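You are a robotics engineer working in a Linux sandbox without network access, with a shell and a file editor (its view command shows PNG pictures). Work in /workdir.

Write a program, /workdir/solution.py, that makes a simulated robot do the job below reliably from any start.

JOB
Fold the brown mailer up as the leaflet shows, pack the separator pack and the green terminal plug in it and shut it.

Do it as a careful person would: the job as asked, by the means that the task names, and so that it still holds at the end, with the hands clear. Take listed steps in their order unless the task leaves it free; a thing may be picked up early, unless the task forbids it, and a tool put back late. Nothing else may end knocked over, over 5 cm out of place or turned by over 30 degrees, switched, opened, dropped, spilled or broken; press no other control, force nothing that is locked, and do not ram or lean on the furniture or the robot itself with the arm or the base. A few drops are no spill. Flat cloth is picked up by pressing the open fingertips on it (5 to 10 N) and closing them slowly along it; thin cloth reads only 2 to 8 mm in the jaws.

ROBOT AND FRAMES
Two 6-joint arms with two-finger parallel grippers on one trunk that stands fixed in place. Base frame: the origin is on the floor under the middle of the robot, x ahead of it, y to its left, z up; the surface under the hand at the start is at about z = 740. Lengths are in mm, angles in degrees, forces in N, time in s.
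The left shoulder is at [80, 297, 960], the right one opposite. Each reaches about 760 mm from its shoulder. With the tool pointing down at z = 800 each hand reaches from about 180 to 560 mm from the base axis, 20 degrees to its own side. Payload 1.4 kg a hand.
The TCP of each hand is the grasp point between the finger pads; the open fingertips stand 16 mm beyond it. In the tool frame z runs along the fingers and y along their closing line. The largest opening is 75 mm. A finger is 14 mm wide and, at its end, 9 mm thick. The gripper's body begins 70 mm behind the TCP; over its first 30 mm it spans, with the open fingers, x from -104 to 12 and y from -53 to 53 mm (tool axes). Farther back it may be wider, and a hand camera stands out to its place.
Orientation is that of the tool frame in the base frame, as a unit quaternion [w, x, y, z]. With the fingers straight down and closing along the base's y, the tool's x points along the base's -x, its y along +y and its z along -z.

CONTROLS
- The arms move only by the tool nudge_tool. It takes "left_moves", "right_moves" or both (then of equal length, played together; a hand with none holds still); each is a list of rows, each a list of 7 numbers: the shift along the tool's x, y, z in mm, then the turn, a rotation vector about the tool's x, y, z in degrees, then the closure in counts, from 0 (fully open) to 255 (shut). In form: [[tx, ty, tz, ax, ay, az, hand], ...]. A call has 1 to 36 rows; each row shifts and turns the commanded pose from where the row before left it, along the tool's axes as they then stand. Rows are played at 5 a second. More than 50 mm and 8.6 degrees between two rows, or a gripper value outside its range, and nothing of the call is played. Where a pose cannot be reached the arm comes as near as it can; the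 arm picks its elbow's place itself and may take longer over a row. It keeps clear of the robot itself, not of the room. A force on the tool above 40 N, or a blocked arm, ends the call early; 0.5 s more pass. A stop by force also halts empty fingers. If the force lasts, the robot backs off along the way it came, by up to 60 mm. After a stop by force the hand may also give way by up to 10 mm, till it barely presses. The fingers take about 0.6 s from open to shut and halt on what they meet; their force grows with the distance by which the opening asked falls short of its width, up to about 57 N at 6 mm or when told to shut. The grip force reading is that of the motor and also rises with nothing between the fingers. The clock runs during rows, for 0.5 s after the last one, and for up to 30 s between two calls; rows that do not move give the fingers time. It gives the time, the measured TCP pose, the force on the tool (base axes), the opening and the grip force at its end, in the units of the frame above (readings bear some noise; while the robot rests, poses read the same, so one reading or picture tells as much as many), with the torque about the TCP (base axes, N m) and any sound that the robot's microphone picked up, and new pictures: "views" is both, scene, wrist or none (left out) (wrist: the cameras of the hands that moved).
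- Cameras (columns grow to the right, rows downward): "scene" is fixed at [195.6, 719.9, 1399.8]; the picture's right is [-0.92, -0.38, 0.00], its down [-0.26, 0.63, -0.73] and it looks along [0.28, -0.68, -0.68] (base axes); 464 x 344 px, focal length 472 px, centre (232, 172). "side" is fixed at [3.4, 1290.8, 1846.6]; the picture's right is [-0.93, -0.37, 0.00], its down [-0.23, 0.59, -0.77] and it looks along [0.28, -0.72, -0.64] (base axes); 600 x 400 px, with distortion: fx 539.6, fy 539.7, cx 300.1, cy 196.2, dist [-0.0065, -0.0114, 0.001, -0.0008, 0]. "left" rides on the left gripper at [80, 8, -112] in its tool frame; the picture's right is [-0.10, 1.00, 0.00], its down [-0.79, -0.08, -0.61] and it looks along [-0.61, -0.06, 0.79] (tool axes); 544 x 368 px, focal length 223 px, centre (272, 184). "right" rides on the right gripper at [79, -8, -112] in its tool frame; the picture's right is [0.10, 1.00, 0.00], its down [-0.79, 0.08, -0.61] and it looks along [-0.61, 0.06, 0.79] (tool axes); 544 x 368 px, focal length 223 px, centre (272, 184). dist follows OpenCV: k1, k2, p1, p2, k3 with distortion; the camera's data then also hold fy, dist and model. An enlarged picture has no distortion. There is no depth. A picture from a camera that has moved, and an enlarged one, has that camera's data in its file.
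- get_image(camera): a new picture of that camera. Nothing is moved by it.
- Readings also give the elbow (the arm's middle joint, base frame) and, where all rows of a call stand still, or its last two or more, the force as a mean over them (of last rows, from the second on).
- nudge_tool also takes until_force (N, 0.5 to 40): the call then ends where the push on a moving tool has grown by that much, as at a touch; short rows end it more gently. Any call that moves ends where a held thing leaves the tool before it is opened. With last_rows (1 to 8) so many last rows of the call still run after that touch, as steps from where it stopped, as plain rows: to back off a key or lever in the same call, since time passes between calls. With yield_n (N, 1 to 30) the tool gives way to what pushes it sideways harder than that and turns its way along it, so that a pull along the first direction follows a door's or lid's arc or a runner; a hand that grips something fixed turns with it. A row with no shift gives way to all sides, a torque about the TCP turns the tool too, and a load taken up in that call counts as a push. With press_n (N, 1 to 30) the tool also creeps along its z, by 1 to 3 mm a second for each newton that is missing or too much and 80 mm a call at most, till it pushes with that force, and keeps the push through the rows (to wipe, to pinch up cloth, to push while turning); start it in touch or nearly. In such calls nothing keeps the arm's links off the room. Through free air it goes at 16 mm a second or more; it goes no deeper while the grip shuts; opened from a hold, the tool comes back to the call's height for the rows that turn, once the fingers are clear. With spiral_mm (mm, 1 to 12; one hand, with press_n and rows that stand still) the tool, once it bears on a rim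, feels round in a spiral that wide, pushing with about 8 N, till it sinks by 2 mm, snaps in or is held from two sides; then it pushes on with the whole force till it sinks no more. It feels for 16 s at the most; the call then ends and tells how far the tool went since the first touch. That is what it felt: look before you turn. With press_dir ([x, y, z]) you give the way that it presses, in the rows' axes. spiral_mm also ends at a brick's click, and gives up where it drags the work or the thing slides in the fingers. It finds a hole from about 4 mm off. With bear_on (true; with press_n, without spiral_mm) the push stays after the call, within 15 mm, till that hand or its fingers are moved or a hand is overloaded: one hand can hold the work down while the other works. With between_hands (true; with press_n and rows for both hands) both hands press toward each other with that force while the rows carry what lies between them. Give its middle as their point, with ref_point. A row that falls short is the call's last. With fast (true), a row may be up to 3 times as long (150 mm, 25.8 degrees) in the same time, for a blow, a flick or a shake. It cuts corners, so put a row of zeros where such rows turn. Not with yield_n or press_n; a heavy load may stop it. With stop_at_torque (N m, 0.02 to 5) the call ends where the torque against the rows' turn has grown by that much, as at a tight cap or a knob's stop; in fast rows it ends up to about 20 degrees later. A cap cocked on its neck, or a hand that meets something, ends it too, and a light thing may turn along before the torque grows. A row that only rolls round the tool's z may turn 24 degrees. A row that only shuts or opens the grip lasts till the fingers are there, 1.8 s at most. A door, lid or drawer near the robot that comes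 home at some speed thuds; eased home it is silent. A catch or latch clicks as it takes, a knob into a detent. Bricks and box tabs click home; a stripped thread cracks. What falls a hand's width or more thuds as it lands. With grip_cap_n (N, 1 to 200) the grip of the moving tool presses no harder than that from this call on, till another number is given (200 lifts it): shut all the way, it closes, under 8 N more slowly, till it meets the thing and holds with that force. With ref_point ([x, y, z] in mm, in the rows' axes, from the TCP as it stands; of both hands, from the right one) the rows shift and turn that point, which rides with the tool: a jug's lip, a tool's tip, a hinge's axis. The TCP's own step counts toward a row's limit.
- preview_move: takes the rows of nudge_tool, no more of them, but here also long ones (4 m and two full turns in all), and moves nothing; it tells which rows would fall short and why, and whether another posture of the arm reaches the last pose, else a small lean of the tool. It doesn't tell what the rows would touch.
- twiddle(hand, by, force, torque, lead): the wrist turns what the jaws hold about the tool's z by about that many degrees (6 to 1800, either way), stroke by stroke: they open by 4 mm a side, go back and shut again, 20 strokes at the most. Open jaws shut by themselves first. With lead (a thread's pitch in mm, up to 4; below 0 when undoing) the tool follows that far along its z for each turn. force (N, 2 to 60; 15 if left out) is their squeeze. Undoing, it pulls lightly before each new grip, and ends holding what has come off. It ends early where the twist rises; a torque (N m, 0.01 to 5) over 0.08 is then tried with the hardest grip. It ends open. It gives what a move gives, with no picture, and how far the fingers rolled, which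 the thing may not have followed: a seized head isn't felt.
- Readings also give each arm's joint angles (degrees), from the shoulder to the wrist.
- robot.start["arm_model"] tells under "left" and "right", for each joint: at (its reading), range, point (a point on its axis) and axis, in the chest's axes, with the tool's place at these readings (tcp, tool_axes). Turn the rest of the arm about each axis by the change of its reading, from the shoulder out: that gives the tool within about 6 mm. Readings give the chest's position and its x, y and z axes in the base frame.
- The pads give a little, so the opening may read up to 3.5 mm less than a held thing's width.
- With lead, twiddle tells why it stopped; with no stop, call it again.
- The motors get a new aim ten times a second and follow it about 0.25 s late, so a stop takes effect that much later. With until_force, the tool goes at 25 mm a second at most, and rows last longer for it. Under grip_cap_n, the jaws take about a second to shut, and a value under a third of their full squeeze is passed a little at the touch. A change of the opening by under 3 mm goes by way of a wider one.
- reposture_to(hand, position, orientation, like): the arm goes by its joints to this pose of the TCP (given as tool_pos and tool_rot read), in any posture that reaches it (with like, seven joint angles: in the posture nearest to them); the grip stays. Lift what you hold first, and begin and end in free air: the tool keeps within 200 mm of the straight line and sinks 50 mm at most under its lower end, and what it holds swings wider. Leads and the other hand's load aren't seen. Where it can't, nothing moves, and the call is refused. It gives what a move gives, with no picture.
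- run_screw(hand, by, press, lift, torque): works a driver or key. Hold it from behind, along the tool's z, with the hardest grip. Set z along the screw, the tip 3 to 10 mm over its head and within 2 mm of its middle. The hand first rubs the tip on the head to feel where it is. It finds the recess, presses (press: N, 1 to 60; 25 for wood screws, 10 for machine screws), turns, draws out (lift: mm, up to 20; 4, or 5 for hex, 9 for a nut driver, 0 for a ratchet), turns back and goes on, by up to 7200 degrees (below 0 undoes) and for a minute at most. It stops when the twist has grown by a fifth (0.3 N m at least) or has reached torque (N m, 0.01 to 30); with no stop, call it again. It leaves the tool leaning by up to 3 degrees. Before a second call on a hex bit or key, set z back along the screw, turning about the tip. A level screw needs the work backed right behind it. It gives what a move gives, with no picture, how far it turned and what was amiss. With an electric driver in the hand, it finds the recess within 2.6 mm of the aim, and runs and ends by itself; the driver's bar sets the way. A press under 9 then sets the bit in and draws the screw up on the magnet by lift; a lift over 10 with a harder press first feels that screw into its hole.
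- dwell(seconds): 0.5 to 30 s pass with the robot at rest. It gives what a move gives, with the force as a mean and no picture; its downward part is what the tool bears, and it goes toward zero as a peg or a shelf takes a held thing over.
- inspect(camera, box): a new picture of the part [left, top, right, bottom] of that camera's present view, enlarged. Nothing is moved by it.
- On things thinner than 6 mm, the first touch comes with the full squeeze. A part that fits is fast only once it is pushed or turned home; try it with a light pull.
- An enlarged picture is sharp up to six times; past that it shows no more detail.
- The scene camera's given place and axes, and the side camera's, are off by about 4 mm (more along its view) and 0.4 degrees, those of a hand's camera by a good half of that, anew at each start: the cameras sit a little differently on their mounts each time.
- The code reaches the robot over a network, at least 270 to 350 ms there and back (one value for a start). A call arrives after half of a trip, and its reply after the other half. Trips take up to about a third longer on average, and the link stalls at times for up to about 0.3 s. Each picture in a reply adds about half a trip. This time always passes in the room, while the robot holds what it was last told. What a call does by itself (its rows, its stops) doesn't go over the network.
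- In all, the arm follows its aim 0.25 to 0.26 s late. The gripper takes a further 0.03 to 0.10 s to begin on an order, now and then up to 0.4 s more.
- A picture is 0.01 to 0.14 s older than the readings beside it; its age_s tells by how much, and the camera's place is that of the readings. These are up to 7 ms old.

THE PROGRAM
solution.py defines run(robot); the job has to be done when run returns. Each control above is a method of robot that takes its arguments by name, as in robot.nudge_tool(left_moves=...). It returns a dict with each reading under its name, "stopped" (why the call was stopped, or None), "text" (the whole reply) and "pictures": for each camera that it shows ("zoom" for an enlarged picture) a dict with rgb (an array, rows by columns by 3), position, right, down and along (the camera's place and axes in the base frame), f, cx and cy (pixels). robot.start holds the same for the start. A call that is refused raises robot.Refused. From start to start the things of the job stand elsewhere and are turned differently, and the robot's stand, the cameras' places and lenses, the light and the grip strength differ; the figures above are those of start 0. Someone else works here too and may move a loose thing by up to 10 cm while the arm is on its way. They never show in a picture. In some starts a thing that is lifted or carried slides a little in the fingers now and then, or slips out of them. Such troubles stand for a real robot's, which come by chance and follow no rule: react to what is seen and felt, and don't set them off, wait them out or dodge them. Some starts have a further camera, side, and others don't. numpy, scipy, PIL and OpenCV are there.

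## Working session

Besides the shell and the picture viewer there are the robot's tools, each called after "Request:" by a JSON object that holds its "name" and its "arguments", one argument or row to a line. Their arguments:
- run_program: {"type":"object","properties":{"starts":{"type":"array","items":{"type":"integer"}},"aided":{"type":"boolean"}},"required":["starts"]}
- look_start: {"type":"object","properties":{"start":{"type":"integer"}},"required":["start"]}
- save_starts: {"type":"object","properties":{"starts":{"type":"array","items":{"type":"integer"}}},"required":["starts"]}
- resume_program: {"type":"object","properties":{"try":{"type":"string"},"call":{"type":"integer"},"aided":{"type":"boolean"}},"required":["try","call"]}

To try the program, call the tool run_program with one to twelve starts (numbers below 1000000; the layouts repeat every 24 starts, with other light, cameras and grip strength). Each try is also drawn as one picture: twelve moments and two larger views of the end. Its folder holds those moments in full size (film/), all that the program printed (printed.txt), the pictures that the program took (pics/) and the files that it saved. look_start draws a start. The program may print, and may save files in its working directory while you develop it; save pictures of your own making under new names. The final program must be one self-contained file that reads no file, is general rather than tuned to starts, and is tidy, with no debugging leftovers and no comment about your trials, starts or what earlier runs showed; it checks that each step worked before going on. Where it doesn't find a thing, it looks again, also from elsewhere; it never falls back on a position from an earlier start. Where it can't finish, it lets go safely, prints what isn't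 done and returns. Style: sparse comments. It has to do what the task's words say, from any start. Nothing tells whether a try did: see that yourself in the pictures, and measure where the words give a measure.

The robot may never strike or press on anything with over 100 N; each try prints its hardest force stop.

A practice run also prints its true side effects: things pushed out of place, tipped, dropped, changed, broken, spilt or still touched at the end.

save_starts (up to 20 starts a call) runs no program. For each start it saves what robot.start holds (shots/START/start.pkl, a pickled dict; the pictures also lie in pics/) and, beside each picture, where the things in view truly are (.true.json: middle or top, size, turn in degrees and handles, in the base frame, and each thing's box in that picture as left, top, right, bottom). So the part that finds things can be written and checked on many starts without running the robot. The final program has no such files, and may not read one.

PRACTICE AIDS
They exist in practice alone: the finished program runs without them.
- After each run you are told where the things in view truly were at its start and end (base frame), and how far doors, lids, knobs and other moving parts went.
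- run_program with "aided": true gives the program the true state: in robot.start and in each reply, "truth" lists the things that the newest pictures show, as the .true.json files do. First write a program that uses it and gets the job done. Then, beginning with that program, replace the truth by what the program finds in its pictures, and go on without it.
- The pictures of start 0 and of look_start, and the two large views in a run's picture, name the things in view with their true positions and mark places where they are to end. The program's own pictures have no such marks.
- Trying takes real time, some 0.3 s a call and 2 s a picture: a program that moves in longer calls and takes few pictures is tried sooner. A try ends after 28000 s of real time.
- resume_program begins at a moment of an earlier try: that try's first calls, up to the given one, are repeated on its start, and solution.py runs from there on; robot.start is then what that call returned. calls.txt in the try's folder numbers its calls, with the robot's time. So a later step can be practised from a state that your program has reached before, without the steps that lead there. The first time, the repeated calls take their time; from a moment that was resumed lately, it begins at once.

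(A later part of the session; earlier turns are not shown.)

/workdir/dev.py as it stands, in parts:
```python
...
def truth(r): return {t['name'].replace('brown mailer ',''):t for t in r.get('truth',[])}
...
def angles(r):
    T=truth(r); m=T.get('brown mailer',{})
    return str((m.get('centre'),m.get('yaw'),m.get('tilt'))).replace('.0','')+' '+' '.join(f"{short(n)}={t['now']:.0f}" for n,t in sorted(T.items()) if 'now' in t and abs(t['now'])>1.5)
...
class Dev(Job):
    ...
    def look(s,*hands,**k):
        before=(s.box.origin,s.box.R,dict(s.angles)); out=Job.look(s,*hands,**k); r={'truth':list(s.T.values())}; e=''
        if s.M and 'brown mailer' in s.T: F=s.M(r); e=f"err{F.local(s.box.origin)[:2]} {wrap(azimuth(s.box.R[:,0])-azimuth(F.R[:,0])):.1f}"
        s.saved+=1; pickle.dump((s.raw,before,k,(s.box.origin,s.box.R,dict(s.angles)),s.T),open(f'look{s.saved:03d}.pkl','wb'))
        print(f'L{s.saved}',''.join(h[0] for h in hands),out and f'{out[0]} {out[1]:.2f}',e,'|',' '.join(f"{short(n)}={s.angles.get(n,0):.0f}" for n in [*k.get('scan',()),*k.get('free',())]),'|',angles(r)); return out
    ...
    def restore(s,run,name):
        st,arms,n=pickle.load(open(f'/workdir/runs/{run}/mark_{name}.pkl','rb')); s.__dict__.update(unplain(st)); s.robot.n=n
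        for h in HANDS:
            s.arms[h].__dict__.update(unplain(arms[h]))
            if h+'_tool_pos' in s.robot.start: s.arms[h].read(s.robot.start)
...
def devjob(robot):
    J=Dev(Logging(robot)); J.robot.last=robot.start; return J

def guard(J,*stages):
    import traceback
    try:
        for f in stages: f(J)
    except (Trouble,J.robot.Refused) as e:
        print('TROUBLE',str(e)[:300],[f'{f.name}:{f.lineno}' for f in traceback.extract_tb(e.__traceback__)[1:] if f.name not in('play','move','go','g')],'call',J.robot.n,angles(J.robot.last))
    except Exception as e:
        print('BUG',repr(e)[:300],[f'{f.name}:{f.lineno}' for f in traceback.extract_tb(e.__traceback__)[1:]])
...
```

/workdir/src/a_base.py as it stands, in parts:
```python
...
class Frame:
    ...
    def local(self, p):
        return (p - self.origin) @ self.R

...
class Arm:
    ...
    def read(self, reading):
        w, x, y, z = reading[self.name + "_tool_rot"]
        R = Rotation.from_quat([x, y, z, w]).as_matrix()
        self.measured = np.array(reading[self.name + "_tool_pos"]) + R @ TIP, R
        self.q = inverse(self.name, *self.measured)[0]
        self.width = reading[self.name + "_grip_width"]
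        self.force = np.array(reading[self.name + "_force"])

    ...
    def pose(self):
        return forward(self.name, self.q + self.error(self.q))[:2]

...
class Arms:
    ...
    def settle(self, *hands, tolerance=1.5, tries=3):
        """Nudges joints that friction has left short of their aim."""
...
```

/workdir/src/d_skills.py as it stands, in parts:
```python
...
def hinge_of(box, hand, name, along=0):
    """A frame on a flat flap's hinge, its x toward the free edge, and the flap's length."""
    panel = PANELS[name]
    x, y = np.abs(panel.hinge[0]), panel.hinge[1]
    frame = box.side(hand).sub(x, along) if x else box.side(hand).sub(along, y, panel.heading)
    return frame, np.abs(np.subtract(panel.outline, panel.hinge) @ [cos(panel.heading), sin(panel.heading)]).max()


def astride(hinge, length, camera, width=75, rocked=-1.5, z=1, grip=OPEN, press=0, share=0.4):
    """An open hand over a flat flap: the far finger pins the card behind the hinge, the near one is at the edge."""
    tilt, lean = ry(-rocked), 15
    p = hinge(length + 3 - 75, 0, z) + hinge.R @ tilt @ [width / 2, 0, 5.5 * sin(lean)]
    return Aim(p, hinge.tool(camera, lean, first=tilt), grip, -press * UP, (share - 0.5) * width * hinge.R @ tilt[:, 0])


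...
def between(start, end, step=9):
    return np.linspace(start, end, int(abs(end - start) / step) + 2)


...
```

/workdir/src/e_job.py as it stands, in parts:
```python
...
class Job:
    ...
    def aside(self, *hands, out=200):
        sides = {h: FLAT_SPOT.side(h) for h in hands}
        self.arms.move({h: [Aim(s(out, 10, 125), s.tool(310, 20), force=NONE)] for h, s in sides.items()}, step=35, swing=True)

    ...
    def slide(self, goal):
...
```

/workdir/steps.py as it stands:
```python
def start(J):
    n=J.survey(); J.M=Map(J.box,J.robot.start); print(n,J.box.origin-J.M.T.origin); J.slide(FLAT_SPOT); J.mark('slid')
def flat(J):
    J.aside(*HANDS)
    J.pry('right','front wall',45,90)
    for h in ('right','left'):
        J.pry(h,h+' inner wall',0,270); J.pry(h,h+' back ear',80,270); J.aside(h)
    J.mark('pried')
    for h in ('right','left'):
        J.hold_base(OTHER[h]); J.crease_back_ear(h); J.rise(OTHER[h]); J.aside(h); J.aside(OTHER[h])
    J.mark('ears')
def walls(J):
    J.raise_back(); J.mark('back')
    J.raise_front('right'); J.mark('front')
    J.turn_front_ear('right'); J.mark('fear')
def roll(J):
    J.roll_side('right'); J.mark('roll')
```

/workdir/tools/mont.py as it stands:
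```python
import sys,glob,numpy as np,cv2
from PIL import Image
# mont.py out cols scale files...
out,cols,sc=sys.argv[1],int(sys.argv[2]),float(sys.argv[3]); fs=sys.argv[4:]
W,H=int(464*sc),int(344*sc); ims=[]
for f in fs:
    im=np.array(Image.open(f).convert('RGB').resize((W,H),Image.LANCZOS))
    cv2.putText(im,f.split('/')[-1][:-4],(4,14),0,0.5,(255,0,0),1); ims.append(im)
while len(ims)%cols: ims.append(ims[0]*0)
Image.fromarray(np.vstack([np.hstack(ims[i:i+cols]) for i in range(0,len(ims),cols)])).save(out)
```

Request:
{"name": "resume_program", "arguments": {
  "try": "042_start22",
  "call": 88,
  "aided": true
}}

```text
start 22: the program ran to its end; ended at 271 s after 142 calls; force stops 0; side effects: none; picture: runs/043_start22/film.png
truly, at the start (base frame, mm): brown mailer middle [365.0, -53.0, 741.0], turned -98.0 degrees; separator pack middle [488.0, 231.0, 749.0], turned 111.0 degrees; brown mailer inside top [369.0, -54.0, 742.0], turned -98.0 degrees; green terminal plug middle [605.0, -225.0, 749.0], turned -74.0 degrees; brown mailer left front ear middle [298.0, 64.0, 741.0], turned to -0.0 degrees (shut 90.0, open 0.0); brown mailer left wall top middle [385.0, 94.0, 741.0], turned to 0.0 degrees (shut 90.0, open 0.0); brown mailer left outer wall middle [381.0, 62.0, 741.0], turned to -0.0 degrees (shut 90.0, open 0.0); brown mailer left inner wall middle [389.0, 125.0, 741.0], turned to 0.0 degrees (shut 90.0, open 0.0); brown mailer front wall middle [283.0, -42.0, 741.0], turned to 0.0 degrees (shut 90.0, open 0.0); brown mailer left back ear middle [461.0, 42.0, 741.0], turned to 0.0 degrees (shut 90.0, open 0.0); brown mailer back wall middle [448.0, -64.0, 741.0], turned to -0.0 degrees (shut 90.0, open 0.0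); brown mailer left lid wing middle [544.0, 23.0, 741.0], turned to 0.0 degrees (shut 90.0, open 0.0); brown mailer right front ear middle [269.0, -148.0, 741.0], turned to -0.0 degrees (shut 90.0, open 0.0); brown mailer right outer wall middle [349.0, -168.0, 741.0], turned to -0.0 degrees (shut 90.0, open 0.0); brown mailer lid middle [529.0, -76.0, 741.0], turned to -0.0 degrees (shut 90.0, open 0.0); brown mailer right inner wall middle [340.0, -231.0, 741.0], turned to 0.0 degrees (shut 90.0, open 0.0)
truly, at the end (base frame, mm): brown mailer middle [339.0, 10.0, 741.0], turned -91.0 degrees; separator pack middle [488.0, 231.0, 749.0], turned 111.0 degrees; brown mailer inside top [343.0, 10.0, 742.0], turned -91.0 degrees; green terminal plug middle [605.0, -225.0, 749.0], turned -74.0 degrees; brown mailer front wall middle [256.0, 11.0, 741.0], turned to 0.2 degrees (shut 90.0, open 0.0); brown mailer right front ear middle [256.0, -96.0, 741.0], turned to 1.0 degrees (shut 90.0, open 0.0); brown mailer right outer wall middle [337.0, -106.0, 741.0], turned to 0.1 degrees (shut 90.0, open 0.0); brown mailer right wall top middle [337.0, -139.0, 741.0], turned to -0.0 degrees (shut 90.0, open 0.0); brown mailer left inner wall middle [343.0, 190.0, 741.0], turned to -0.0 degrees (shut 90.0, open 0.0); brown mailer left wall top middle [342.0, 158.0, 741.0], turned to -0.0 degrees (shut 90.0, open 0.0); brown mailer right inner wall middle [336.0, -170.0, 741.0], turned to -0.0 degrees (shut 90.0, open 0.0); brown mailer back wall middle [423.0, 8.0, 741.0], turned to -0.0 degrees (shut 90.0, open 0.0); brown mailer right back ear middle [419.0, -99.0, 741.0], turned to 0.3 degrees (shut 90.0, open 0.0); brown mailer left outer wall middle [342.0, 126.0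, 741.0], turned to 0.1 degrees (shut 90.0, open 0.0); brown mailer left front ear middle [260.0, 118.0, 741.0], turned to 0.4 degrees (shut 90.0, open 0.0); brown mailer left back ear middle [423.0, 115.0, 741.0], turned to 0.3 degrees (shut 90.0, open 0.0)
truly, parts that move: brown mailer left front ear turns from 90 (shut) to 0 (open) degrees: -0 at the start, -0 to 0.4 on the way, 0.4 at the end; brown mailer left wall top turns from 90 (shut) to 0 (open) degrees: 0 at the start, -0.1 to 0 on the way, -0 at the end; brown mailer left outer wall turns from 90 (shut) to 0 (open) degrees: -0 at the start, -0 to 0.2 on the way, 0.1 at the end; brown mailer left inner wall turns from 90 (shut) to 0 (open) degrees: 0 at the start, 0 to 0 on the way, -0 at the end; brown mailer front wall turns from 90 (shut) to 0 (open) degrees: 0 at the start, 0 to 0.3 on the way, 0.2 at the end; brown mailer left back ear turns from 90 (shut) to 0 (open) degrees: 0 at the start, 0 to 0.3 on the way, 0.3 at the end; brown mailer back wall turns from 90 (shut) to 0 (open) degrees: -0 at the start, -0 to 0.1 on the way, -0 at the end; brown mailer left lid wing turns from 90 (shut) to 0 (open) degrees: 0 at the start, 0 to 0 on the way, 0 at the end
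L1 r 178 0.99 err[-2.6  1.1] -1.0 | fw=1 | ([352, -1, 741], -88, 0) 
L2 r 177 0.98 err[-2.4  2.7] -1.2 | fw=2 | ([350, -1, 741], -88, 0) 
L3 r 179 0.98 err[-2.   1.9] -0.4 | fw=2 | ([352, 1, 741], -89, 0) 
L4 r 179 0.98 err[-2.5  2.2] -0.7 | fw=2 | ([352, 2, 741], -89, 0) 
L5 r 178 0.98 err[-1.7  2. ] -1.0 | fw=2 | ([351, 3, 741], -89, 0) 
L6 r 179 0.98 err[-2.   2.7] -0.5 | fw=2 | ([349, 4, 741], -90, 0) 
L7 r 179 0.97 err[-2.4  2.3] -0.7 | fw=2 | ([349, 5, 741], -90, 0) 
L8 r 178 0.98 err[-1.9  2.6] -1.0 | fw=2 | ([345, 6, 741], -90, 0) 
L9 r 179 0.98 err[-1.7  2.7] -1.2 | fw=2 | ([344, 7, 741], -90, 0) 
L10 r 179 0.97 err[-2.   2.8] -0.6 | fw=2 | ([342, 8, 741], -91, 0) 
TROUBLE the front wall could not be lifted ['flat:5', 'pry:105'] call 230 ([339, 10, 741], -91, 0)
```

```bash
cd /workdir && ls runs/043_start22 | head -30; sed -n '95,112p' runs/043_start22/calls.txt | cut -c1-260
```

```text
calls.txt
film
film.png
look001.pkl
look002.pkl
look003.pkl
look004.pkl
look005.pkl
look006.pkl
look007.pkl
look008.pkl
look009.pkl
look010.pkl
pics
printed.txt
solution.py
95 111.4 s nudge_tool
96 112.4 s nudge_tool
97 112.7 s preview_move
98 114.7 s nudge_tool
99 115.0 s preview_move
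100 116.8 s nudge_tool
101 117.1 s preview_move
102 119.6 s nudge_tool
103 119.9 s preview_move
104 121.9 s nudge_tool
105 122.2 s preview_move
106 124.6 s nudge_tool
107 124.9 s get_image
108 125.7 s preview_move
109 127.3 s nudge_tool
110 128.2 s nudge_tool
111 128.6 s preview_move
112 130.5 s nudge_tool
```

View /workdir/runs/043_start22/film.png

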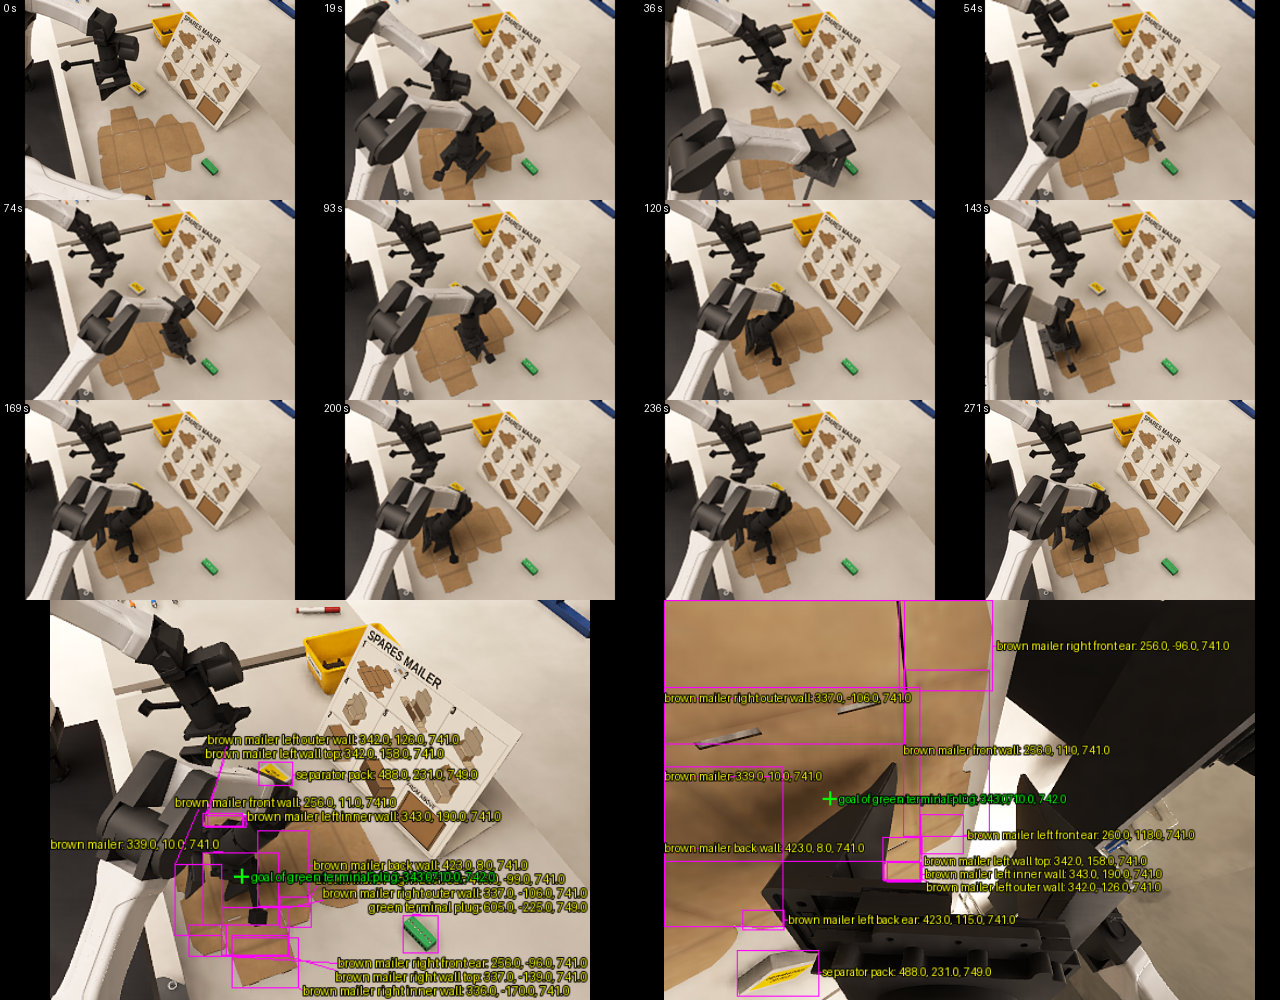

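```bash
cd /workdir && cat > solution.py <<'E'
exec(open('/workdir/dev.py').read())
def tips(J,h,hinge,tag):
    a=J.arms[h]; p,R=a.pose(); y=R[:,1]*np.sign(R[:,1]@hinge.R[:,0]); 
    print(tag,'near',hinge.local(p+y*a.width/2),'far',hinge.local(p-y*a.width/2),'w',a.width,'F',a.force@hinge.R,angles(J.robot.last))
def t(J):
    J.aside(*HANDS); arms=J.arms; hand='right'; name='front wall'
    for share,r0 in ((.4,-1.5),(.7,-3),(.6,-1.5)):
        flap = *hinge_of(J.box, hand, name, 45), 90
        arms.go(hand, astride(*flap, z=45), swing=True, wait=2, grip_cap_n=200); J.look(hand,scan={name:(0,40)})
        flap = *hinge_of(J.box, hand, name, 45), 90; H=flap[0]
        arms.go(hand, astride(*flap, z=4,rocked=r0), step=15, wait=1); arms.settle(hand, tries=1); tips(J,hand,H,'above')
        arms.go(hand, astride(*flap, press=18,share=share,rocked=r0), wait=1); tips(J,hand,H,'press'); J.robot.inspect(camera='right',box=[190,110,390,245])
        arms.go(hand, astride(*flap, 70, grip=SHUT, press=18,share=share,rocked=r0), wait=4, grip_cap_n=17); tips(J,hand,H,'pinch'); J.robot.inspect(camera='right',box=[190,110,390,245])
        width = arms[hand].width
        arms.go(hand, *[astride(*flap, width - 0.07 * a, a, grip=SHUT, press=17, share=0.1) for a in between(0, 12, 6)]); tips(J,hand,H,'rock'); J.robot.inspect(camera='right',box=[190,110,390,245])
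        arms.go(hand, *[astride(*flap, 75, 12, press=10, share=0.1)] * 2, astride(*flap, 75, 12, z=25), grip_cap_n=200)
def run(robot):
    J=devjob(robot); J.restore('042_start22','slid'); guard(J,t)
E
```

```text
(no output)
```

Request:
{"name": "resume_program", "arguments": {
  "try": "042_start22",
  "call": 88,
  "aided": true
}}

```text
start 22: the program ran to its end; ended at 155 s after 53 calls; force stops 0; side effects: none; picture: runs/044_start22/film.png
truly, at the start (base frame, mm): brown mailer middle [365.0, -53.0, 741.0], turned -98.0 degrees; separator pack middle [488.0, 231.0, 749.0], turned 111.0 degrees; brown mailer inside top [369.0, -54.0, 742.0], turned -98.0 degrees; green terminal plug middle [605.0, -225.0, 749.0], turned -74.0 degrees; brown mailer left front ear middle [298.0, 64.0, 741.0], turned to -0.0 degrees (shut 90.0, open 0.0); brown mailer left wall top middle [385.0, 94.0, 741.0], turned to 0.0 degrees (shut 90.0, open 0.0); brown mailer left outer wall middle [381.0, 62.0, 741.0], turned to -0.0 degrees (shut 90.0, open 0.0); brown mailer left inner wall middle [389.0, 125.0, 741.0], turned to 0.0 degrees (shut 90.0, open 0.0); brown mailer front wall middle [283.0, -42.0, 741.0], turned to 0.0 degrees (shut 90.0, open 0.0); brown mailer left back ear middle [461.0, 42.0, 741.0], turned to 0.0 degrees (shut 90.0, open 0.0); brown mailer back wall middle [448.0, -64.0, 741.0], turned to -0.0 degrees (shut 90.0, open 0.0); brown mailer left lid wing middle [544.0, 23.0, 741.0], turned to 0.0 degrees (shut 90.0, open 0.0); brown mailer right front ear middle [269.0, -148.0, 741.0], turned to -0.0 degrees (shut 90.0, open 0.0); brown mailer right outer wall middle [349.0, -168.0, 741.0], turned to -0.0 degrees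 (shut 90.0, open 0.0); brown mailer lid middle [529.0, -76.0, 741.0], turned to -0.0 degrees (shut 90.0, open 0.0); brown mailer right inner wall middle [340.0, -231.0, 741.0], turned to 0.0 degrees (shut 90.0, open 0.0)
truly, at the end (base frame, mm): brown mailer middle [347.0, 1.0, 741.0], turned -89.0 degrees; separator pack middle [488.0, 231.0, 749.0], turned 111.0 degrees; brown mailer inside top [351.0, 1.0, 742.0], turned -89.0 degrees; green terminal plug middle [605.0, -225.0, 749.0], turned -74.0 degrees; brown mailer front wall middle [264.0, 0.0, 741.0], turned to 0.9 degrees (shut 90.0, open 0.0); brown mailer right front ear middle [267.0, -107.0, 742.0], turned to 0.4 degrees (shut 90.0, open 0.0); brown mailer right outer wall middle [349.0, -115.0, 741.0], turned to 0.2 degrees (shut 90.0, open 0.0); brown mailer right wall top middle [349.0, -147.0, 741.0], turned to -0.0 degrees (shut 90.0, open 0.0); brown mailer left inner wall middle [343.0, 181.0, 741.0], turned to -0.0 degrees (shut 90.0, open 0.0); brown mailer left wall top middle [344.0, 150.0, 741.0], turned to -0.0 degrees (shut 90.0, open 0.0); brown mailer right inner wall middle [350.0, -179.0, 741.0], turned to -0.0 degrees (shut 90.0, open 0.0); brown mailer left front ear middle [263.0, 107.0, 741.0], turned to -0.0 degrees (shut 90.0, open 0.0); brown mailer left outer wall middle [345.0, 117.0, 741.0], turned to 0.1 degrees (shut 90.0, open 0.0); brown mailer back wall middle [430.0, 3.0, 741.0], turned to -0.0 degrees (shut 90.0, open 0.0); brown mailer right back ear middle [431.0, -104.0, 741.0], turned to 0.2 degrees (shut 90.0, open 0.0); brown mailer left back ear middle [427.0, 110.0, 741.0], turned to 0.2 degrees (shut 90.0, open 0.0)
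truly, parts that move: brown mailer left front ear turns from 90 (shut) to 0 (open) degrees: -0 at the start, -0 to -0 on the way, -0 at the end; brown mailer left wall top turns from 90 (shut) to 0 (open) degrees: 0 at the start, 0 to 0 on the way, -0 at the end; brown mailer left outer wall turns from 90 (shut) to 0 (open) degrees: -0 at the start, -0 to 0.1 on the way, 0.1 at the end; brown mailer left inner wall turns from 90 (shut) to 0 (open) degrees: 0 at the start, 0 to 0 on the way, -0 at the end; brown mailer front wall turns from 90 (shut) to 0 (open) degrees: 0 at the start, 0 to 16 on the way, 0.9 at the end; brown mailer left back ear turns from 90 (shut) to 0 (open) degrees: 0 at the start, 0 to 0.2 on the way, 0.2 at the end; brown mailer back wall turns from 90 (shut) to 0 (open) degrees: -0 at the start, -0 to -0 on the way, -0 at the end; brown mailer left lid wing turns from 90 (shut) to 0 (open) degrees: 0 at the start, 0 to 0 on the way, 0 at the end
L1 r 182 1.00 err[-2.6  1. ] -1.0 | fw=1 | ([352, -1, 741], -88, 0) 
above near [65.7  4.9  4.7] far [-8.7  4.8  5.7] w 74.4 F [0.8 1.4 8. ] ([352, 0, 741], -88, 0) 
press near [66.4  3.4  2.5] far [-8.   3.6  3.4] w 74.4 F [ 2.1 -0.  19.8] ([354, 0, 741], -88, 0) 
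pinch near [60.   3.9  2.4] far [-4.8  3.9  3.4] w 64.8 F [ 2.  -2.1 20.8] ([353, 0, 741], -88, 0) 
rock near [54.1  4.1 16.3] far [-5.9  4.3  3.5] w 61.4 F [ 3.2  0.5 16.8] ([353, 0, 741], -88, 0) 
L2 r 178 0.98 err[-2.5  1.6] -0.3 | fw=2 | ([352, 0, 741], -89, 0) 
above near [67.4  7.2  3.5] far [-7.5  7.1  5.7] w 74.9 F [0.3 4.1 9.6] ([352, 0, 741], -89, 0) 
press near [69.3  7.8  2.2] far [-5.5  7.7  4. ] w 74.8 F [ 0.3  1.6 21.2] ([352, 0, 741], -89, 0) 
pinch near [63.5  9.   2.3] far [1.3 8.9 3.7] w 62.2 F [ 4.3  1.2 22.7] ([348, 0, 741], -89, 0) 
rock near [43.8  7.6 12.9] far [3.5 8.1 3.8] w 41.3 F [ 3.4  1.4 17.5] ([347, 0, 741], -89, 0) 
L3 r 177 0.98 err[-1.5  2.7] -0.6 | fw=2 | ([346, 1, 741], -89, 0) 
above near [65.9  6.   4.7] far [-8.6  6.4  5.7] w 74.5 F [1.9 1.7 6.8] ([347, 1, 741], -89, 0) 
press near [65.9  6.   2.1] far [-8.6  6.6  3.4] w 74.5 F [ 3.2  1.5 20. ] ([348, 1, 741], -89, 0) 
pinch near [61.   6.4  1.9] far [-6.   6.7  2.9] w 67.0 F [ 4.3  2.4 21.4] ([346, 1, 741], -89, 0) 
rock near [57.8  6.5 17.2] far [-6.2  6.6  3.5] w 65.5 F [ 3.7  1.  19.6] ([347, 1, 741], -89, 0) fw=16
```

```bash
cd /workdir && python3 tools/mont.py view/a.png 3 1 $(ls $(ls -d runs/*|tail -1)/pics/*zoom*.png)
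```

```text
(no output)
```

View /workdir/view/a.png

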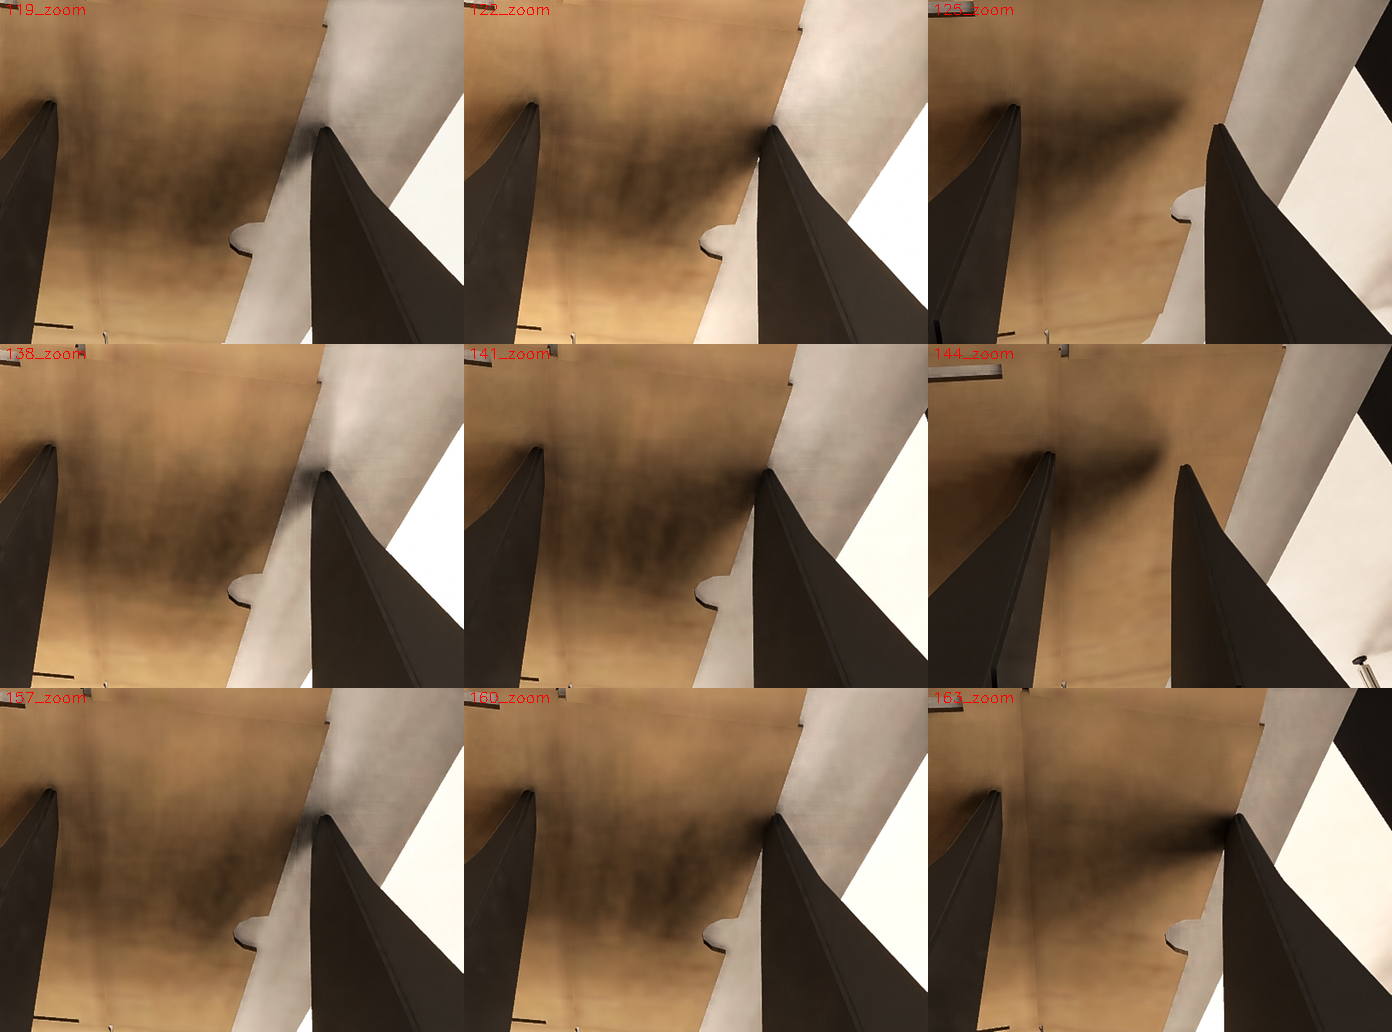

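```bash
cd /workdir && sed -i 's/grip=OPEN, press=0, share=0.4):/grip=OPEN, press=0, share=0.4, lean=15, margin=3):/; s/tilt, lean = ry(-rocked), 15/tilt = ry(-rocked)/; s/hinge(length + 3 - 75, 0, z)/hinge(length + margin - 75, 0, z)/' src/d_skills.py && cat > solution.py <<'E'
exec(open('/workdir/dev.py').read())
def tips(J,h,hinge):
    a=J.arms[h]; p,R=a.pose(); y=R[:,1]*np.sign(R[:,1]@hinge.R[:,0]); n,f=hinge.local(p+y*a.width/2),hinge.local(p-y*a.width/2)
    return [n[0],n[2],f[0],f[2],a.width,*(a.force@hinge.R)[[0,2]],truth(J.robot.last)['front wall']['now']]
def t(J):
    global print
    arms=J.arms; name='front wall'; rng=np.random.default_rng(int(abs(arms['left'].errors[0,0])*1e6)); log=[]; pr=print; print=lambda *a:0
    G=WORLD.sub(352,0,-90); hand=None
    for i in range(60):
        if i%15==0: hand=HANDS[i//15%2]; J.aside(*HANDS)
        if J.box.origin[0]<338: J.slide(G); J.aside(*HANDS)
        P=dict(lean=rng.choice([5,15,25]),cap=rng.choice([11,17,26]),press=rng.choice([12,17,22]),share=rng.choice([.35,.6,.85]),margin=rng.choice([1,4]),unload=rng.choice([0,1]),shrink=rng.choice([-3,0,3]))
        k=dict(lean=P['lean'],margin=P['margin'])
        try:
            flap = *hinge_of(J.box, hand, name, 45), 90
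            arms.go(hand, astride(*flap, z=35,**k), swing=True, wait=1, grip_cap_n=200); J.look(hand)
            flap = *hinge_of(J.box, hand, name, 45), 90; H=flap[0]; row=[]
            arms.go(hand, astride(*flap, z=4,**k), step=15, wait=1); arms.settle(hand, tries=1); row.append(tips(J,hand,H))
            arms.go(hand, astride(*flap, press=P['press'],share=P['share'],**k), wait=1); row.append(tips(J,hand,H))
            arms.go(hand, astride(*flap, 70, grip=SHUT, press=P['press'],share=P['share'],**k), wait=4, grip_cap_n=float(P['cap']),check=False); row.append(tips(J,hand,H))
            w = arms[hand].width+2*P['shrink']
            if P['unload']: arms.go(hand, astride(*flap, w, grip=SHUT, press=P['press'],share=.1,**k), wait=2,check=False)
            row.append(tips(J,hand,H))
            arms.go(hand, *[astride(*flap, w - 0.07 * a, a, grip=SHUT, press=P['press'], share=0.1,**k) for a in (1,4,7)],check=False); row.append(tips(J,hand,H))
            arms.go(hand, *[astride(*flap, 75, 7, press=8, share=0.1,**k)] * 2, astride(*flap, 75, 7, z=25,**k), grip_cap_n=200,check=False)
            log.append((hand,P,np.array(row))); pickle.dump(log,open('flick.pkl','wb'))
        except Trouble as e:
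            pr(i,P,str(e)[:60]); arms.go(hand,Aim(arms[hand].aim.p+40*UP,force=NONE,grip=OPEN),check=False)
    print=pr
def run(robot):
    J=devjob(robot); guard(J,start,t)
E
```

```text
(no output)
```

Request:
{"name": "run_program", "arguments": {
  "starts": [8,1,17],
  "aided": true
}}

```text
start 8: the program ran to its end; ended at 715 s after 562 calls; force stops 0; side effects: spares box front is still touched; picture: runs/045_start8/film.png
truly, at the start (base frame, mm): brown mailer middle [408.0, -68.0, 741.0], turned -111.0 degrees; separator pack middle [403.0, 297.0, 749.0], turned -116.0 degrees; brown mailer inside top [412.0, -69.0, 742.0], turned -111.0 degrees; green terminal plug middle [478.0, -288.0, 749.0], turned 170.0 degrees; brown mailer left front ear middle [369.0, 61.0, 741.0], turned to -0.0 degrees (shut 90.0, open 0.0); brown mailer front wall middle [330.0, -38.0, 741.0], turned to 0.0 degrees (shut 90.0, open 0.0); brown mailer left outer wall middle [449.0, 41.0, 741.0], turned to -0.0 degrees (shut 90.0, open 0.0); brown mailer left wall top middle [460.0, 71.0, 741.0], turned to 0.0 degrees (shut 90.0, open 0.0); brown mailer left inner wall middle [472.0, 101.0, 741.0], turned to 0.0 degrees (shut 90.0, open 0.0); brown mailer left back ear middle [522.0, 3.0, 741.0], turned to 0.0 degrees (shut 90.0, open 0.0); brown mailer right front ear middle [294.0, -139.0, 741.0], turned to -0.0 degrees (shut 90.0, open 0.0); brown mailer back wall middle [486.0, -97.0, 741.0], turned to -0.0 degrees (shut 90.0, open 0.0); brown mailer right inner wall middle [344.0, -236.0, 741.0], turned to 0.0 degrees (shut 90.0, open 0.0); brown mailer right outer wall middle [367.0, -176.0, 741.0], turned to -0.0 degrees (shut 90.0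, open 0.0); brown mailer right wall top middle [356.0, -206.0, 741.0], turned to 0.0 degrees (shut 90.0, open 0.0); brown mailer left lid wing middle [600.0, -33.0, 741.0], turned to 0.0 degrees (shut 90.0, open 0.0)
truly, at the end (base frame, mm): brown mailer middle [596.0, 42.0, 741.0], turned -88.0 degrees; separator pack middle [403.0, 297.0, 749.0], turned -116.0 degrees; brown mailer inside top [600.0, 42.0, 742.0], turned -88.0 degrees; green terminal plug middle [478.0, -288.0, 749.0], turned 170.0 degrees; brown mailer front wall middle [513.0, 40.0, 741.0], turned to 0.0 degrees (shut 90.0, open 0.0); brown mailer left front ear middle [511.0, 147.0, 742.0], turned to 1.4 degrees (shut 90.0, open 0.0); brown mailer left outer wall middle [593.0, 158.0, 741.0], turned to 0.1 degrees (shut 90.0, open 0.0); brown mailer left wall top middle [592.0, 190.0, 741.0], turned to -0.0 degrees (shut 90.0, open 0.0); brown mailer right front ear middle [518.0, -67.0, 741.0], turned to 0.8 degrees (shut 90.0, open 0.0); brown mailer left inner wall middle [591.0, 222.0, 741.0], turned to -0.1 degrees (shut 90.0, open 0.0); brown mailer back wall middle [680.0, 45.0, 741.0], turned to -0.1 degrees (shut 90.0, open 0.0); brown mailer right outer wall middle [600.0, -74.0, 741.0], turned to 0.0 degrees (shut 90.0, open 0.0); brown mailer left back ear middle [675.0, 151.0, 741.0], turned to 0.3 degrees (shut 90.0, open 0.0); brown mailer right wall top middle [601.0, -106.0, 741.0], turned to 0.0 degrees (shut 90.0, open 0.0); brown mailer right back ear middle [681.0, -62.0, 741.0], turned to 0.4 degrees (shut 90.0, open 0.0); brown mailer right inner wall middle [601.0, -138.0, 741.0], turned to -0.0 degrees (shut 90.0, open 0.0)
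truly, parts that move: brown mailer left front ear turns from 90 (shut) to 0 (open) degrees: -0 at the start, -0 to 1.4 on the way, 1.4 at the end; brown mailer front wall turns from 90 (shut) to 0 (open) degrees: 0 at the start, -7.7 to 11.5 on the way, 0 at the end; brown mailer left outer wall turns from 90 (shut) to 0 (open) degrees: -0 at the start, -0 to 0.5 on the way, 0.1 at the end; brown mailer left wall top turns from 90 (shut) to 0 (open) degrees: 0 at the start, -0.2 to 0.1 on the way, -0 at the end; brown mailer left inner wall turns from 90 (shut) to 0 (open) degrees: 0 at the start, -0.2 to 0 on the way, -0.1 at the end; brown mailer left back ear turns from 90 (shut) to 0 (open) degrees: 0 at the start, 0 to 0.4 on the way, 0.3 at the end; brown mailer right front ear turns from 90 (shut) to 0 (open) degrees: -0 at the start, -0 to 1.2 on the way, 0.8 at the end; brown mailer back wall turns from 90 (shut) to 0 (open) degrees: -0 at the start, -0.9 to 1 on the way, -0.1 at the end
{'left': 9, 'right': 9} [  1.8 -10.1   0. ]
F 182 0.99 err[-2.5  0.3] 0.3 pred [ 2.5 -0.3] -0 at [411.1 -75.9] -112
   r (80+220j) (-72+145j) [-72.4 147.9   6.8] [ 4.3 -1.6  3.9] ([348, -4, 741], -83, 0)  w 74.9 0.1
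F 218 1.00 err[-0.5  3.3] -0.4 pred [-14.2  -5.3] -2 at [354.6 -11.9] -85
F 250 1.00 err[0.3 1.8] -0.3 pred [-0.8  1.5] -0 at [353.2 -12.9] -85
   r (138+60j) (130+37j) [127.3  40.2   3.3] [-0.2  6.6  1. ] ([338, 7, 741], -87, 0)  w 74.9 0.1
F 255 1.00 err[-0.   0.5] 0.1 pred [2.  1.6] 1 at [339.2   1.6] -90
MARK slid call 64 t 78.7
25 {'lean': np.int64(5), 'cap': np.int64(26), 'press': np.int64(17), 'share': np.float64(0.85), 'margin': np.int64(1), 'unload': np.int64(1), 'shrink': np.int64(-3)} the right hand cannot reach [466. -17. 744.]
27 {'lean': np.int64(5), 'cap': np.int64(11), 'press': np.int64(17), 'share': np.float64(0.85), 'margin': np.int64(4), 'unload': np.int64(0), 'shrink': np.int64(0)} the right hand cannot reach [469. -19. 746.]
28 {'lean': np.int64(5), 'cap': np.int64(11), 'press': np.int64(17), 'share': np.float64(0.85), 'margin': np.int64(1), 'unload': np.int64(0), 'shrink': np.int64(0)} the right hand cannot reach [480. -21. 745.]
35 {'lean': np.int64(5), 'cap': np.int64(17), 'press': np.int64(17), 'share': np.float64(0.85), 'margin': np.int64(4), 'unload': np.int64(1), 'shrink': np.int64(3)} the left hand cannot reach [495.  65. 745.]
36 {'lean': np.int64(15), 'cap': np.int64(26), 'press': np.int64(12), 'share': np.float64(0.6), 'margin': np.int64(1), 'unload': np.int64(0), 'shrink': np.int64(0)} the left hand cannot reach [518.  66. 744.]
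37 {'lean': np.int64(5), 'cap': np.int64(17), 'press': np.int64(17), 'share': np.float64(0.6), 'margin': np.int64(4), 'unload': np.int64(1), 'shrink': np.int64(3)} the left hand cannot reach [496.  66. 745.]
42 {'lean': np.int64(5), 'cap': np.int64(17), 'press': np.int64(12), 'share': np.float64(0.6), 'margin': np.int64(4), 'unload': np.int64(0), 'shrink': np.int64(-3)} the left hand cannot reach [520.  67. 743.]
43 {'lean': np.int64(5), 'cap': np.int64(26), 'press': np.int64(17), 'share': np.float64(0.85), 'margin': np.int64(4), 'unload': np.int64(1), 'shrink': np.int64(3)} the left hand cannot reach [531.  70. 742.]

start 1: the program ran to its end; ended at 1002 s after 787 calls; force stops 0; side effects: none; picture: runs/045_start1/film.png
truly, at the start (base frame, mm): brown mailer middle [434.0, -81.0, 741.0], turned -86.0 degrees; separator pack middle [439.0, 273.0, 749.0], turned 173.0 degrees; brown mailer inside top [438.0, -81.0, 742.0], turned -86.0 degrees; green terminal plug middle [620.0, -382.0, 749.0], turned 138.0 degrees; brown mailer left front ear middle [345.0, 19.0, 741.0], turned to -0.0 degrees (shut 90.0, open 0.0); brown mailer left inner wall middle [421.0, 98.0, 741.0], turned to 0.0 degrees (shut 90.0, open 0.0); brown mailer left wall top middle [423.0, 67.0, 741.0], turned to 0.0 degrees (shut 90.0, open 0.0); brown mailer left outer wall middle [426.0, 35.0, 741.0], turned to -0.0 degrees (shut 90.0, open 0.0); brown mailer front wall middle [351.0, -87.0, 741.0], turned to 0.0 degrees (shut 90.0, open 0.0); brown mailer left back ear middle [508.0, 32.0, 741.0], turned to 0.0 degrees (shut 90.0, open 0.0); brown mailer right front ear middle [361.0, -194.0, 741.0], turned to -0.0 degrees (shut 90.0, open 0.0); brown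 mailer back wall middle [518.0, -75.0, 741.0], turned to -0.0 degrees (shut 90.0, open 0.0); brown mailer right inner wall middle [448.0, -261.0, 741.0], turned to 0.0 degrees (shut 90.0, open 0.0); brown mailer right outer wall middle [443.0, -197.0, 741.0], turned to -0.0 degrees (shut 90.0, open 0.0); brown mailer left lid wing middle [593.0, 31.0, 741.0], turned to 0.0 degrees (shut 90.0, open 0.0); brown mailer right wall top middle [445.0, -229.0, 741.0], turned to 0.0 degrees (shut 90.0, open 0.0)
truly, at the end (base frame, mm): brown mailer middle [466.0, 53.0, 741.0], turned -86.0 degrees; separator pack middle [443.0, 314.0, 749.0], turned 163.0 degrees; brown mailer inside top [470.0, 53.0, 742.0], turned -86.0 degrees; green terminal plug middle [620.0, -382.0, 749.0], turned 138.0 degrees; brown mailer front wall middle [383.0, 48.0, 741.0], turned to 0.2 degrees (shut 90.0, open 0.0); brown mailer right front ear middle [391.0, -59.0, 742.0], turned to 1.0 degrees (shut 90.0, open 0.0); brown mailer right outer wall middle [473.0, -63.0, 741.0], turned to 0.1 degrees (shut 90.0, open 0.0); brown mailer right wall top middle [475.0, -95.0, 741.0], turned to -0.1 degrees (shut 90.0, open 0.0); brown mailer left front ear middle [378.0, 155.0, 741.0], turned to 0.7 degrees (shut 90.0, open 0.0); brown mailer right inner wall middle [477.0, -127.0, 741.0], turned to -0.1 degrees (shut 90.0, open 0.0); brown mailer back wall middle [549.0, 58.0, 741.0], turned to -0.0 degrees (shut 90.0, open 0.0); brown mailer right back ear middle [554.0, -49.0, 741.0], turned to 0.5 degrees (shut 90.0, open 0.0); brown mailer left outer wall middle [459.0, 169.0, 741.0], turned to 0.2 degrees (shut 90.0, open 0.0); brown mailer left inner wall middle [455.0, 233.0, 741.0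], turned to -0.1 degrees (shut 90.0, open 0.0); brown mailer left wall top middle [457.0, 201.0, 741.0], turned to -0.1 degrees (shut 90.0, open 0.0); brown mailer left back ear middle [541.0, 165.0, 741.0], turned to 0.7 degrees (shut 90.0, open 0.0)
truly, parts that move: brown mailer left front ear turns from 90 (shut) to 0 (open) degrees: -0 at the start, -0 to 1.4 on the way, 0.7 at the end; brown mailer left inner wall turns from 90 (shut) to 0 (open) degrees: 0 at the start, -0.1 to 0 on the way, -0.1 at the end; brown mailer left wall top turns from 90 (shut) to 0 (open) degrees: 0 at the start, -0.1 to 0.1 on the way, -0.1 at the end; brown mailer left outer wall turns from 90 (shut) to 0 (open) degrees: -0 at the start, -0 to 0.4 on the way, 0.2 at the end; brown mailer front wall turns from 90 (shut) to 0 (open) degrees: 0 at the start, 0 to 13.6 on the way, 0.2 at the end; brown mailer left back ear turns from 90 (shut) to 0 (open) degrees: 0 at the start, 0 to 0.8 on the way, 0.7 at the end; brown mailer right front ear turns from 90 (shut) to 0 (open) degrees: -0 at the start, -0 to 1.4 on the way, 1 at the end; brown mailer back wall turns from 90 (shut) to 0 (open) degrees: -0 at the start, -0.3 to -0 on the way, -0 at the end
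{'left': 9, 'right': 9} [ -5.4 -15.2   0. ]
F 267 1.00 err[-2.2 -0.5] 0.4 pred [2.2 0.4] -0 at [428.  -94.1] -88
   r (138+60j) (-17-5j) [-13.6  -4.8   0.8] [ 6.  -4.5  3.3] ([404, 83, 741], -104, 0)  w 75.2 0.0
F 270 1.00 err[-0.3  1.1] -0.8 pred [-5.8  2.8] -2 at [405.3  68.7] -107
F 276 0.98 err[ 1.9 -0.9] -1.2 pred [-2.3  1.9] 0 at [402.8  67.1] -107
   l (-138+60j) (-47-17j) [-48.3 -14.3  -1.8] [-0.4  5.7 -0.2] ([362, -14, 741], -81, 0)  w 0.0 0.0
F 284 1.00 err[-0.2  0.7] -0.0 pred [-5.  -9.7] -5 at [357.6 -27.4] -82
F 206 1.00 err[-0.8 -0.4] 0.4 pred [0.5 1.2] -0 at [356.3 -27.1] -82
   r (215+0j) (170-40j) [169.5 -37.2   1.7] [1.1 4.6 0.2] ([355, 24, 741], -88, 0)  w 0.0 0.0
F 258 1.00 err[0.7 0.7] -0.7 pred [-2.1 -6.4] -1 at [353.9  11.7] -91
F 266 0.99 err[-0.1 -0.4] -0.9 pred [0.8 1. ] 0 at [352.9  12.5] -91
   l (-138+60j) (-129+49j) [-128.6   48.1   -0.2] [ 0.8  4.8 -0.4] ([347, 18, 741], -88, 0)  w 0.0 0.0
F 285 0.99 err[ 0.4 -0.7] -0.1 pred [5.  3.1] 2 at [344.3   5.3] -90
MARK slid call 96 t 122.1

start 17: the program ran to its end; ended at 997 s after 781 calls; force stops 1, the hardest at 40 N; side effects: none; picture: runs/045_start17/film.png
truly, at the start (base frame, mm): brown mailer middle [427.0, 86.0, 741.0], turned -104.0 degrees; separator pack middle [342.0, 308.0, 749.0], turned -118.0 degrees; brown mailer inside top [431.0, 85.0, 742.0], turned -104.0 degrees; green terminal plug middle [618.0, -188.0, 749.0], turned -70.0 degrees; brown mailer left front ear middle [374.0, 209.0, 741.0], turned to -0.0 degrees (shut 90.0, open 0.0); brown mailer left wall top middle [463.0, 229.0, 741.0], turned to 0.0 degrees (shut 90.0, open 0.0); brown mailer left inner wall middle [471.0, 260.0, 741.0], turned to 0.0 degrees (shut 90.0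, open 0.0); brown mailer left outer wall middle [455.0, 198.0, 741.0], turned to -0.0 degrees (shut 90.0, open 0.0); brown mailer front wall middle [346.0, 106.0, 741.0], turned to 0.0 degrees (shut 90.0, open 0.0); brown mailer left back ear middle [532.0, 169.0, 741.0], turned to 0.0 degrees (shut 90.0, open 0.0); brown mailer back wall middle [508.0, 65.0, 741.0], turned to -0.0 degrees (shut 90.0, open 0.0); brown mailer right front ear middle [321.0, 2.0, 741.0], turned to -0.0 degrees (shut 90.0, open 0.0); brown mailer left lid wing middle [613.0, 142.0, 741.0], turned to 0.0 degrees (shut 90.0, open 0.0); brown mailer right outer wall middle [398.0, -27.0, 741.0], turned to -0.0 degrees (shut 90.0, open 0.0); brown mailer lid middle [588.0, 45.0, 741.0], turned to -0.0 degrees (shut 90.0, open 0.0); brown mailer right back ear middle [480.0, -38.0, 741.0], turned to 0.0 degrees (shut 90.0, open 0.0)
truly, at the end (base frame, mm): brown mailer middle [376.0, -15.0, 741.0], turned -84.0 degrees; separator pack middle [342.0, 308.0, 749.0], turned -118.0 degrees; brown mailer inside top [380.0, -15.0, 742.0], turned -84.0 degrees; green terminal plug middle [618.0, -188.0, 749.0], turned -70.0 degrees; brown mailer right front ear middle [305.0, -130.0, 742.0], turned to 1.3 degrees (shut 90.0, open 0.0); brown mailer front wall middle [293.0, -24.0, 741.0], turned to 0.8 degrees (shut 90.0, open 0.0); brown mailer right outer wall middle [388.0, -131.0, 741.0], turned to 0.1 degrees (shut 90.0, open 0.0); brown mailer right wall top middle [391.0, -163.0, 741.0], turned to 0.0 degrees (shut 90.0, open 0.0); brown mailer right inner wall middle [394.0, -194.0, 741.0], turned to -0.0 degrees (shut 90.0, open 0.0); brown mailer left front ear middle [283.0, 83.0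, 742.0], turned to 0.7 degrees (shut 90.0, open 0.0); brown mailer right back ear middle [468.0, -113.0, 741.0], turned to 0.4 degrees (shut 90.0, open 0.0); brown mailer back wall middle [459.0, -7.0, 741.0], turned to 0.0 degrees (shut 90.0, open 0.0); brown mailer left inner wall middle [357.0, 164.0, 741.0], turned to -0.2 degrees (shut 90.0, open 0.0); brown mailer left outer wall middle [364.0, 100.0, 741.0], turned to 0.3 degrees (shut 90.0, open 0.0); brown mailer left wall top middle [361.0, 132.0, 741.0], turned to -0.1 degrees (shut 90.0, open 0.0); brown mailer left back ear middle [446.0, 100.0, 741.0], turned to 0.4 degrees (shut 90.0, open 0.0)
truly, parts that move: brown mailer left front ear turns from 90 (shut) to 0 (open) degrees: -0 at the start, -0 to 1.5 on the way, 0.7 at the end; brown mailer left wall top turns from 90 (shut) to 0 (open) degrees: 0 at the start, -0.2 to 0 on the way, -0.1 at the end; brown mailer left inner wall turns from 90 (shut) to 0 (open) degrees: 0 at the start, -0.2 to 0 on the way, -0.2 at the end; brown mailer left outer wall turns from 90 (shut) to 0 (open) degrees: -0 at the start, -0 to 0.6 on the way, 0.3 at the end; brown mailer front wall turns from 90 (shut) to 0 (open) degrees: 0 at the start, -0.1 to 13.7 on the way, 0.8 at the end; brown mailer left back ear turns from 90 (shut) to 0 (open) degrees: 0 at the start, 0 to 0.7 on the way, 0.4 at the end; brown mailer back wall turns from 90 (shut) to 0 (open) degrees: -0 at the start, -0.4 to -0 on the way, 0 at the end; brown mailer right front ear turns from 90 (shut) to 0 (open) degrees: -0 at the start, -0 to 1.4 on the way, 1.3 at the end
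{'left': 9, 'right': 9} [-4.4 -1.7  0. ]
F 277 0.99 err[ 0.7 -0.5] -0.2 pred [-0.7  0.5] 0 at [422.   83.7] -105
   l (-138+60j) (-47-17j) [-47.  -13.5  -0.1] [-1.2  7.4  0.4] ([384, -11, 741], -82, 0)  w 0.0 75.0
F 279 0.99 err[-1.   2.1] 0.2 pred [-4.8 -7.7] -3 at [378.4 -12.9] -81
F 273 1.00 err[-0.8  0.3] 0.3 pred [-0.2  1.8] -0 at [376.7 -13.4] -81
   r (138+60j) (106+10j) [105.5  13.5   1.1] [-1.   7.9  0.3] ([357, 23, 741], -93, 0)  w 0.0 0.0
F 268 0.99 err[-0.5  0.9] -0.2 pred [-1.  -3.1] 1 at [351.8  23.6] -94
F 254 1.00 err[-1.3  0.5] -0.2 pred [0.8 0.4] 0 at [351.5  24.4] -94
   l (-138+60j) (-117+47j) [-117.7   48.5   -0.2] [-0.3  6.9  0.5] ([350, 2, 741], -90, 0)  w 0.0 0.0
F 272 1.00 err[-0.8  1.5] 0.8 pred [ 0.5 -0.9] -1 at [345.1   1. ] -90
MARK slid call 81 t 101.8
3 {'lean': np.int64(25), 'cap': np.int64(11), 'press': np.int64(22), 'share': np.float64(0.85), 'margin': np.int64(1), 'unload': np.int64(0), 'shrink': np.int64(0)} stopped in row 2 (left hand): the force on the tool passed i
57 {'lean': np.int64(25), 'cap': np.int64(17), 'press': np.int64(22), 'share': np.float64(0.35), 'margin': np.int64(4), 'unload': np.int64(1), 'shrink': np.int64(3)} stopped in row 3 (right hand): the held thing left the tool;
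```

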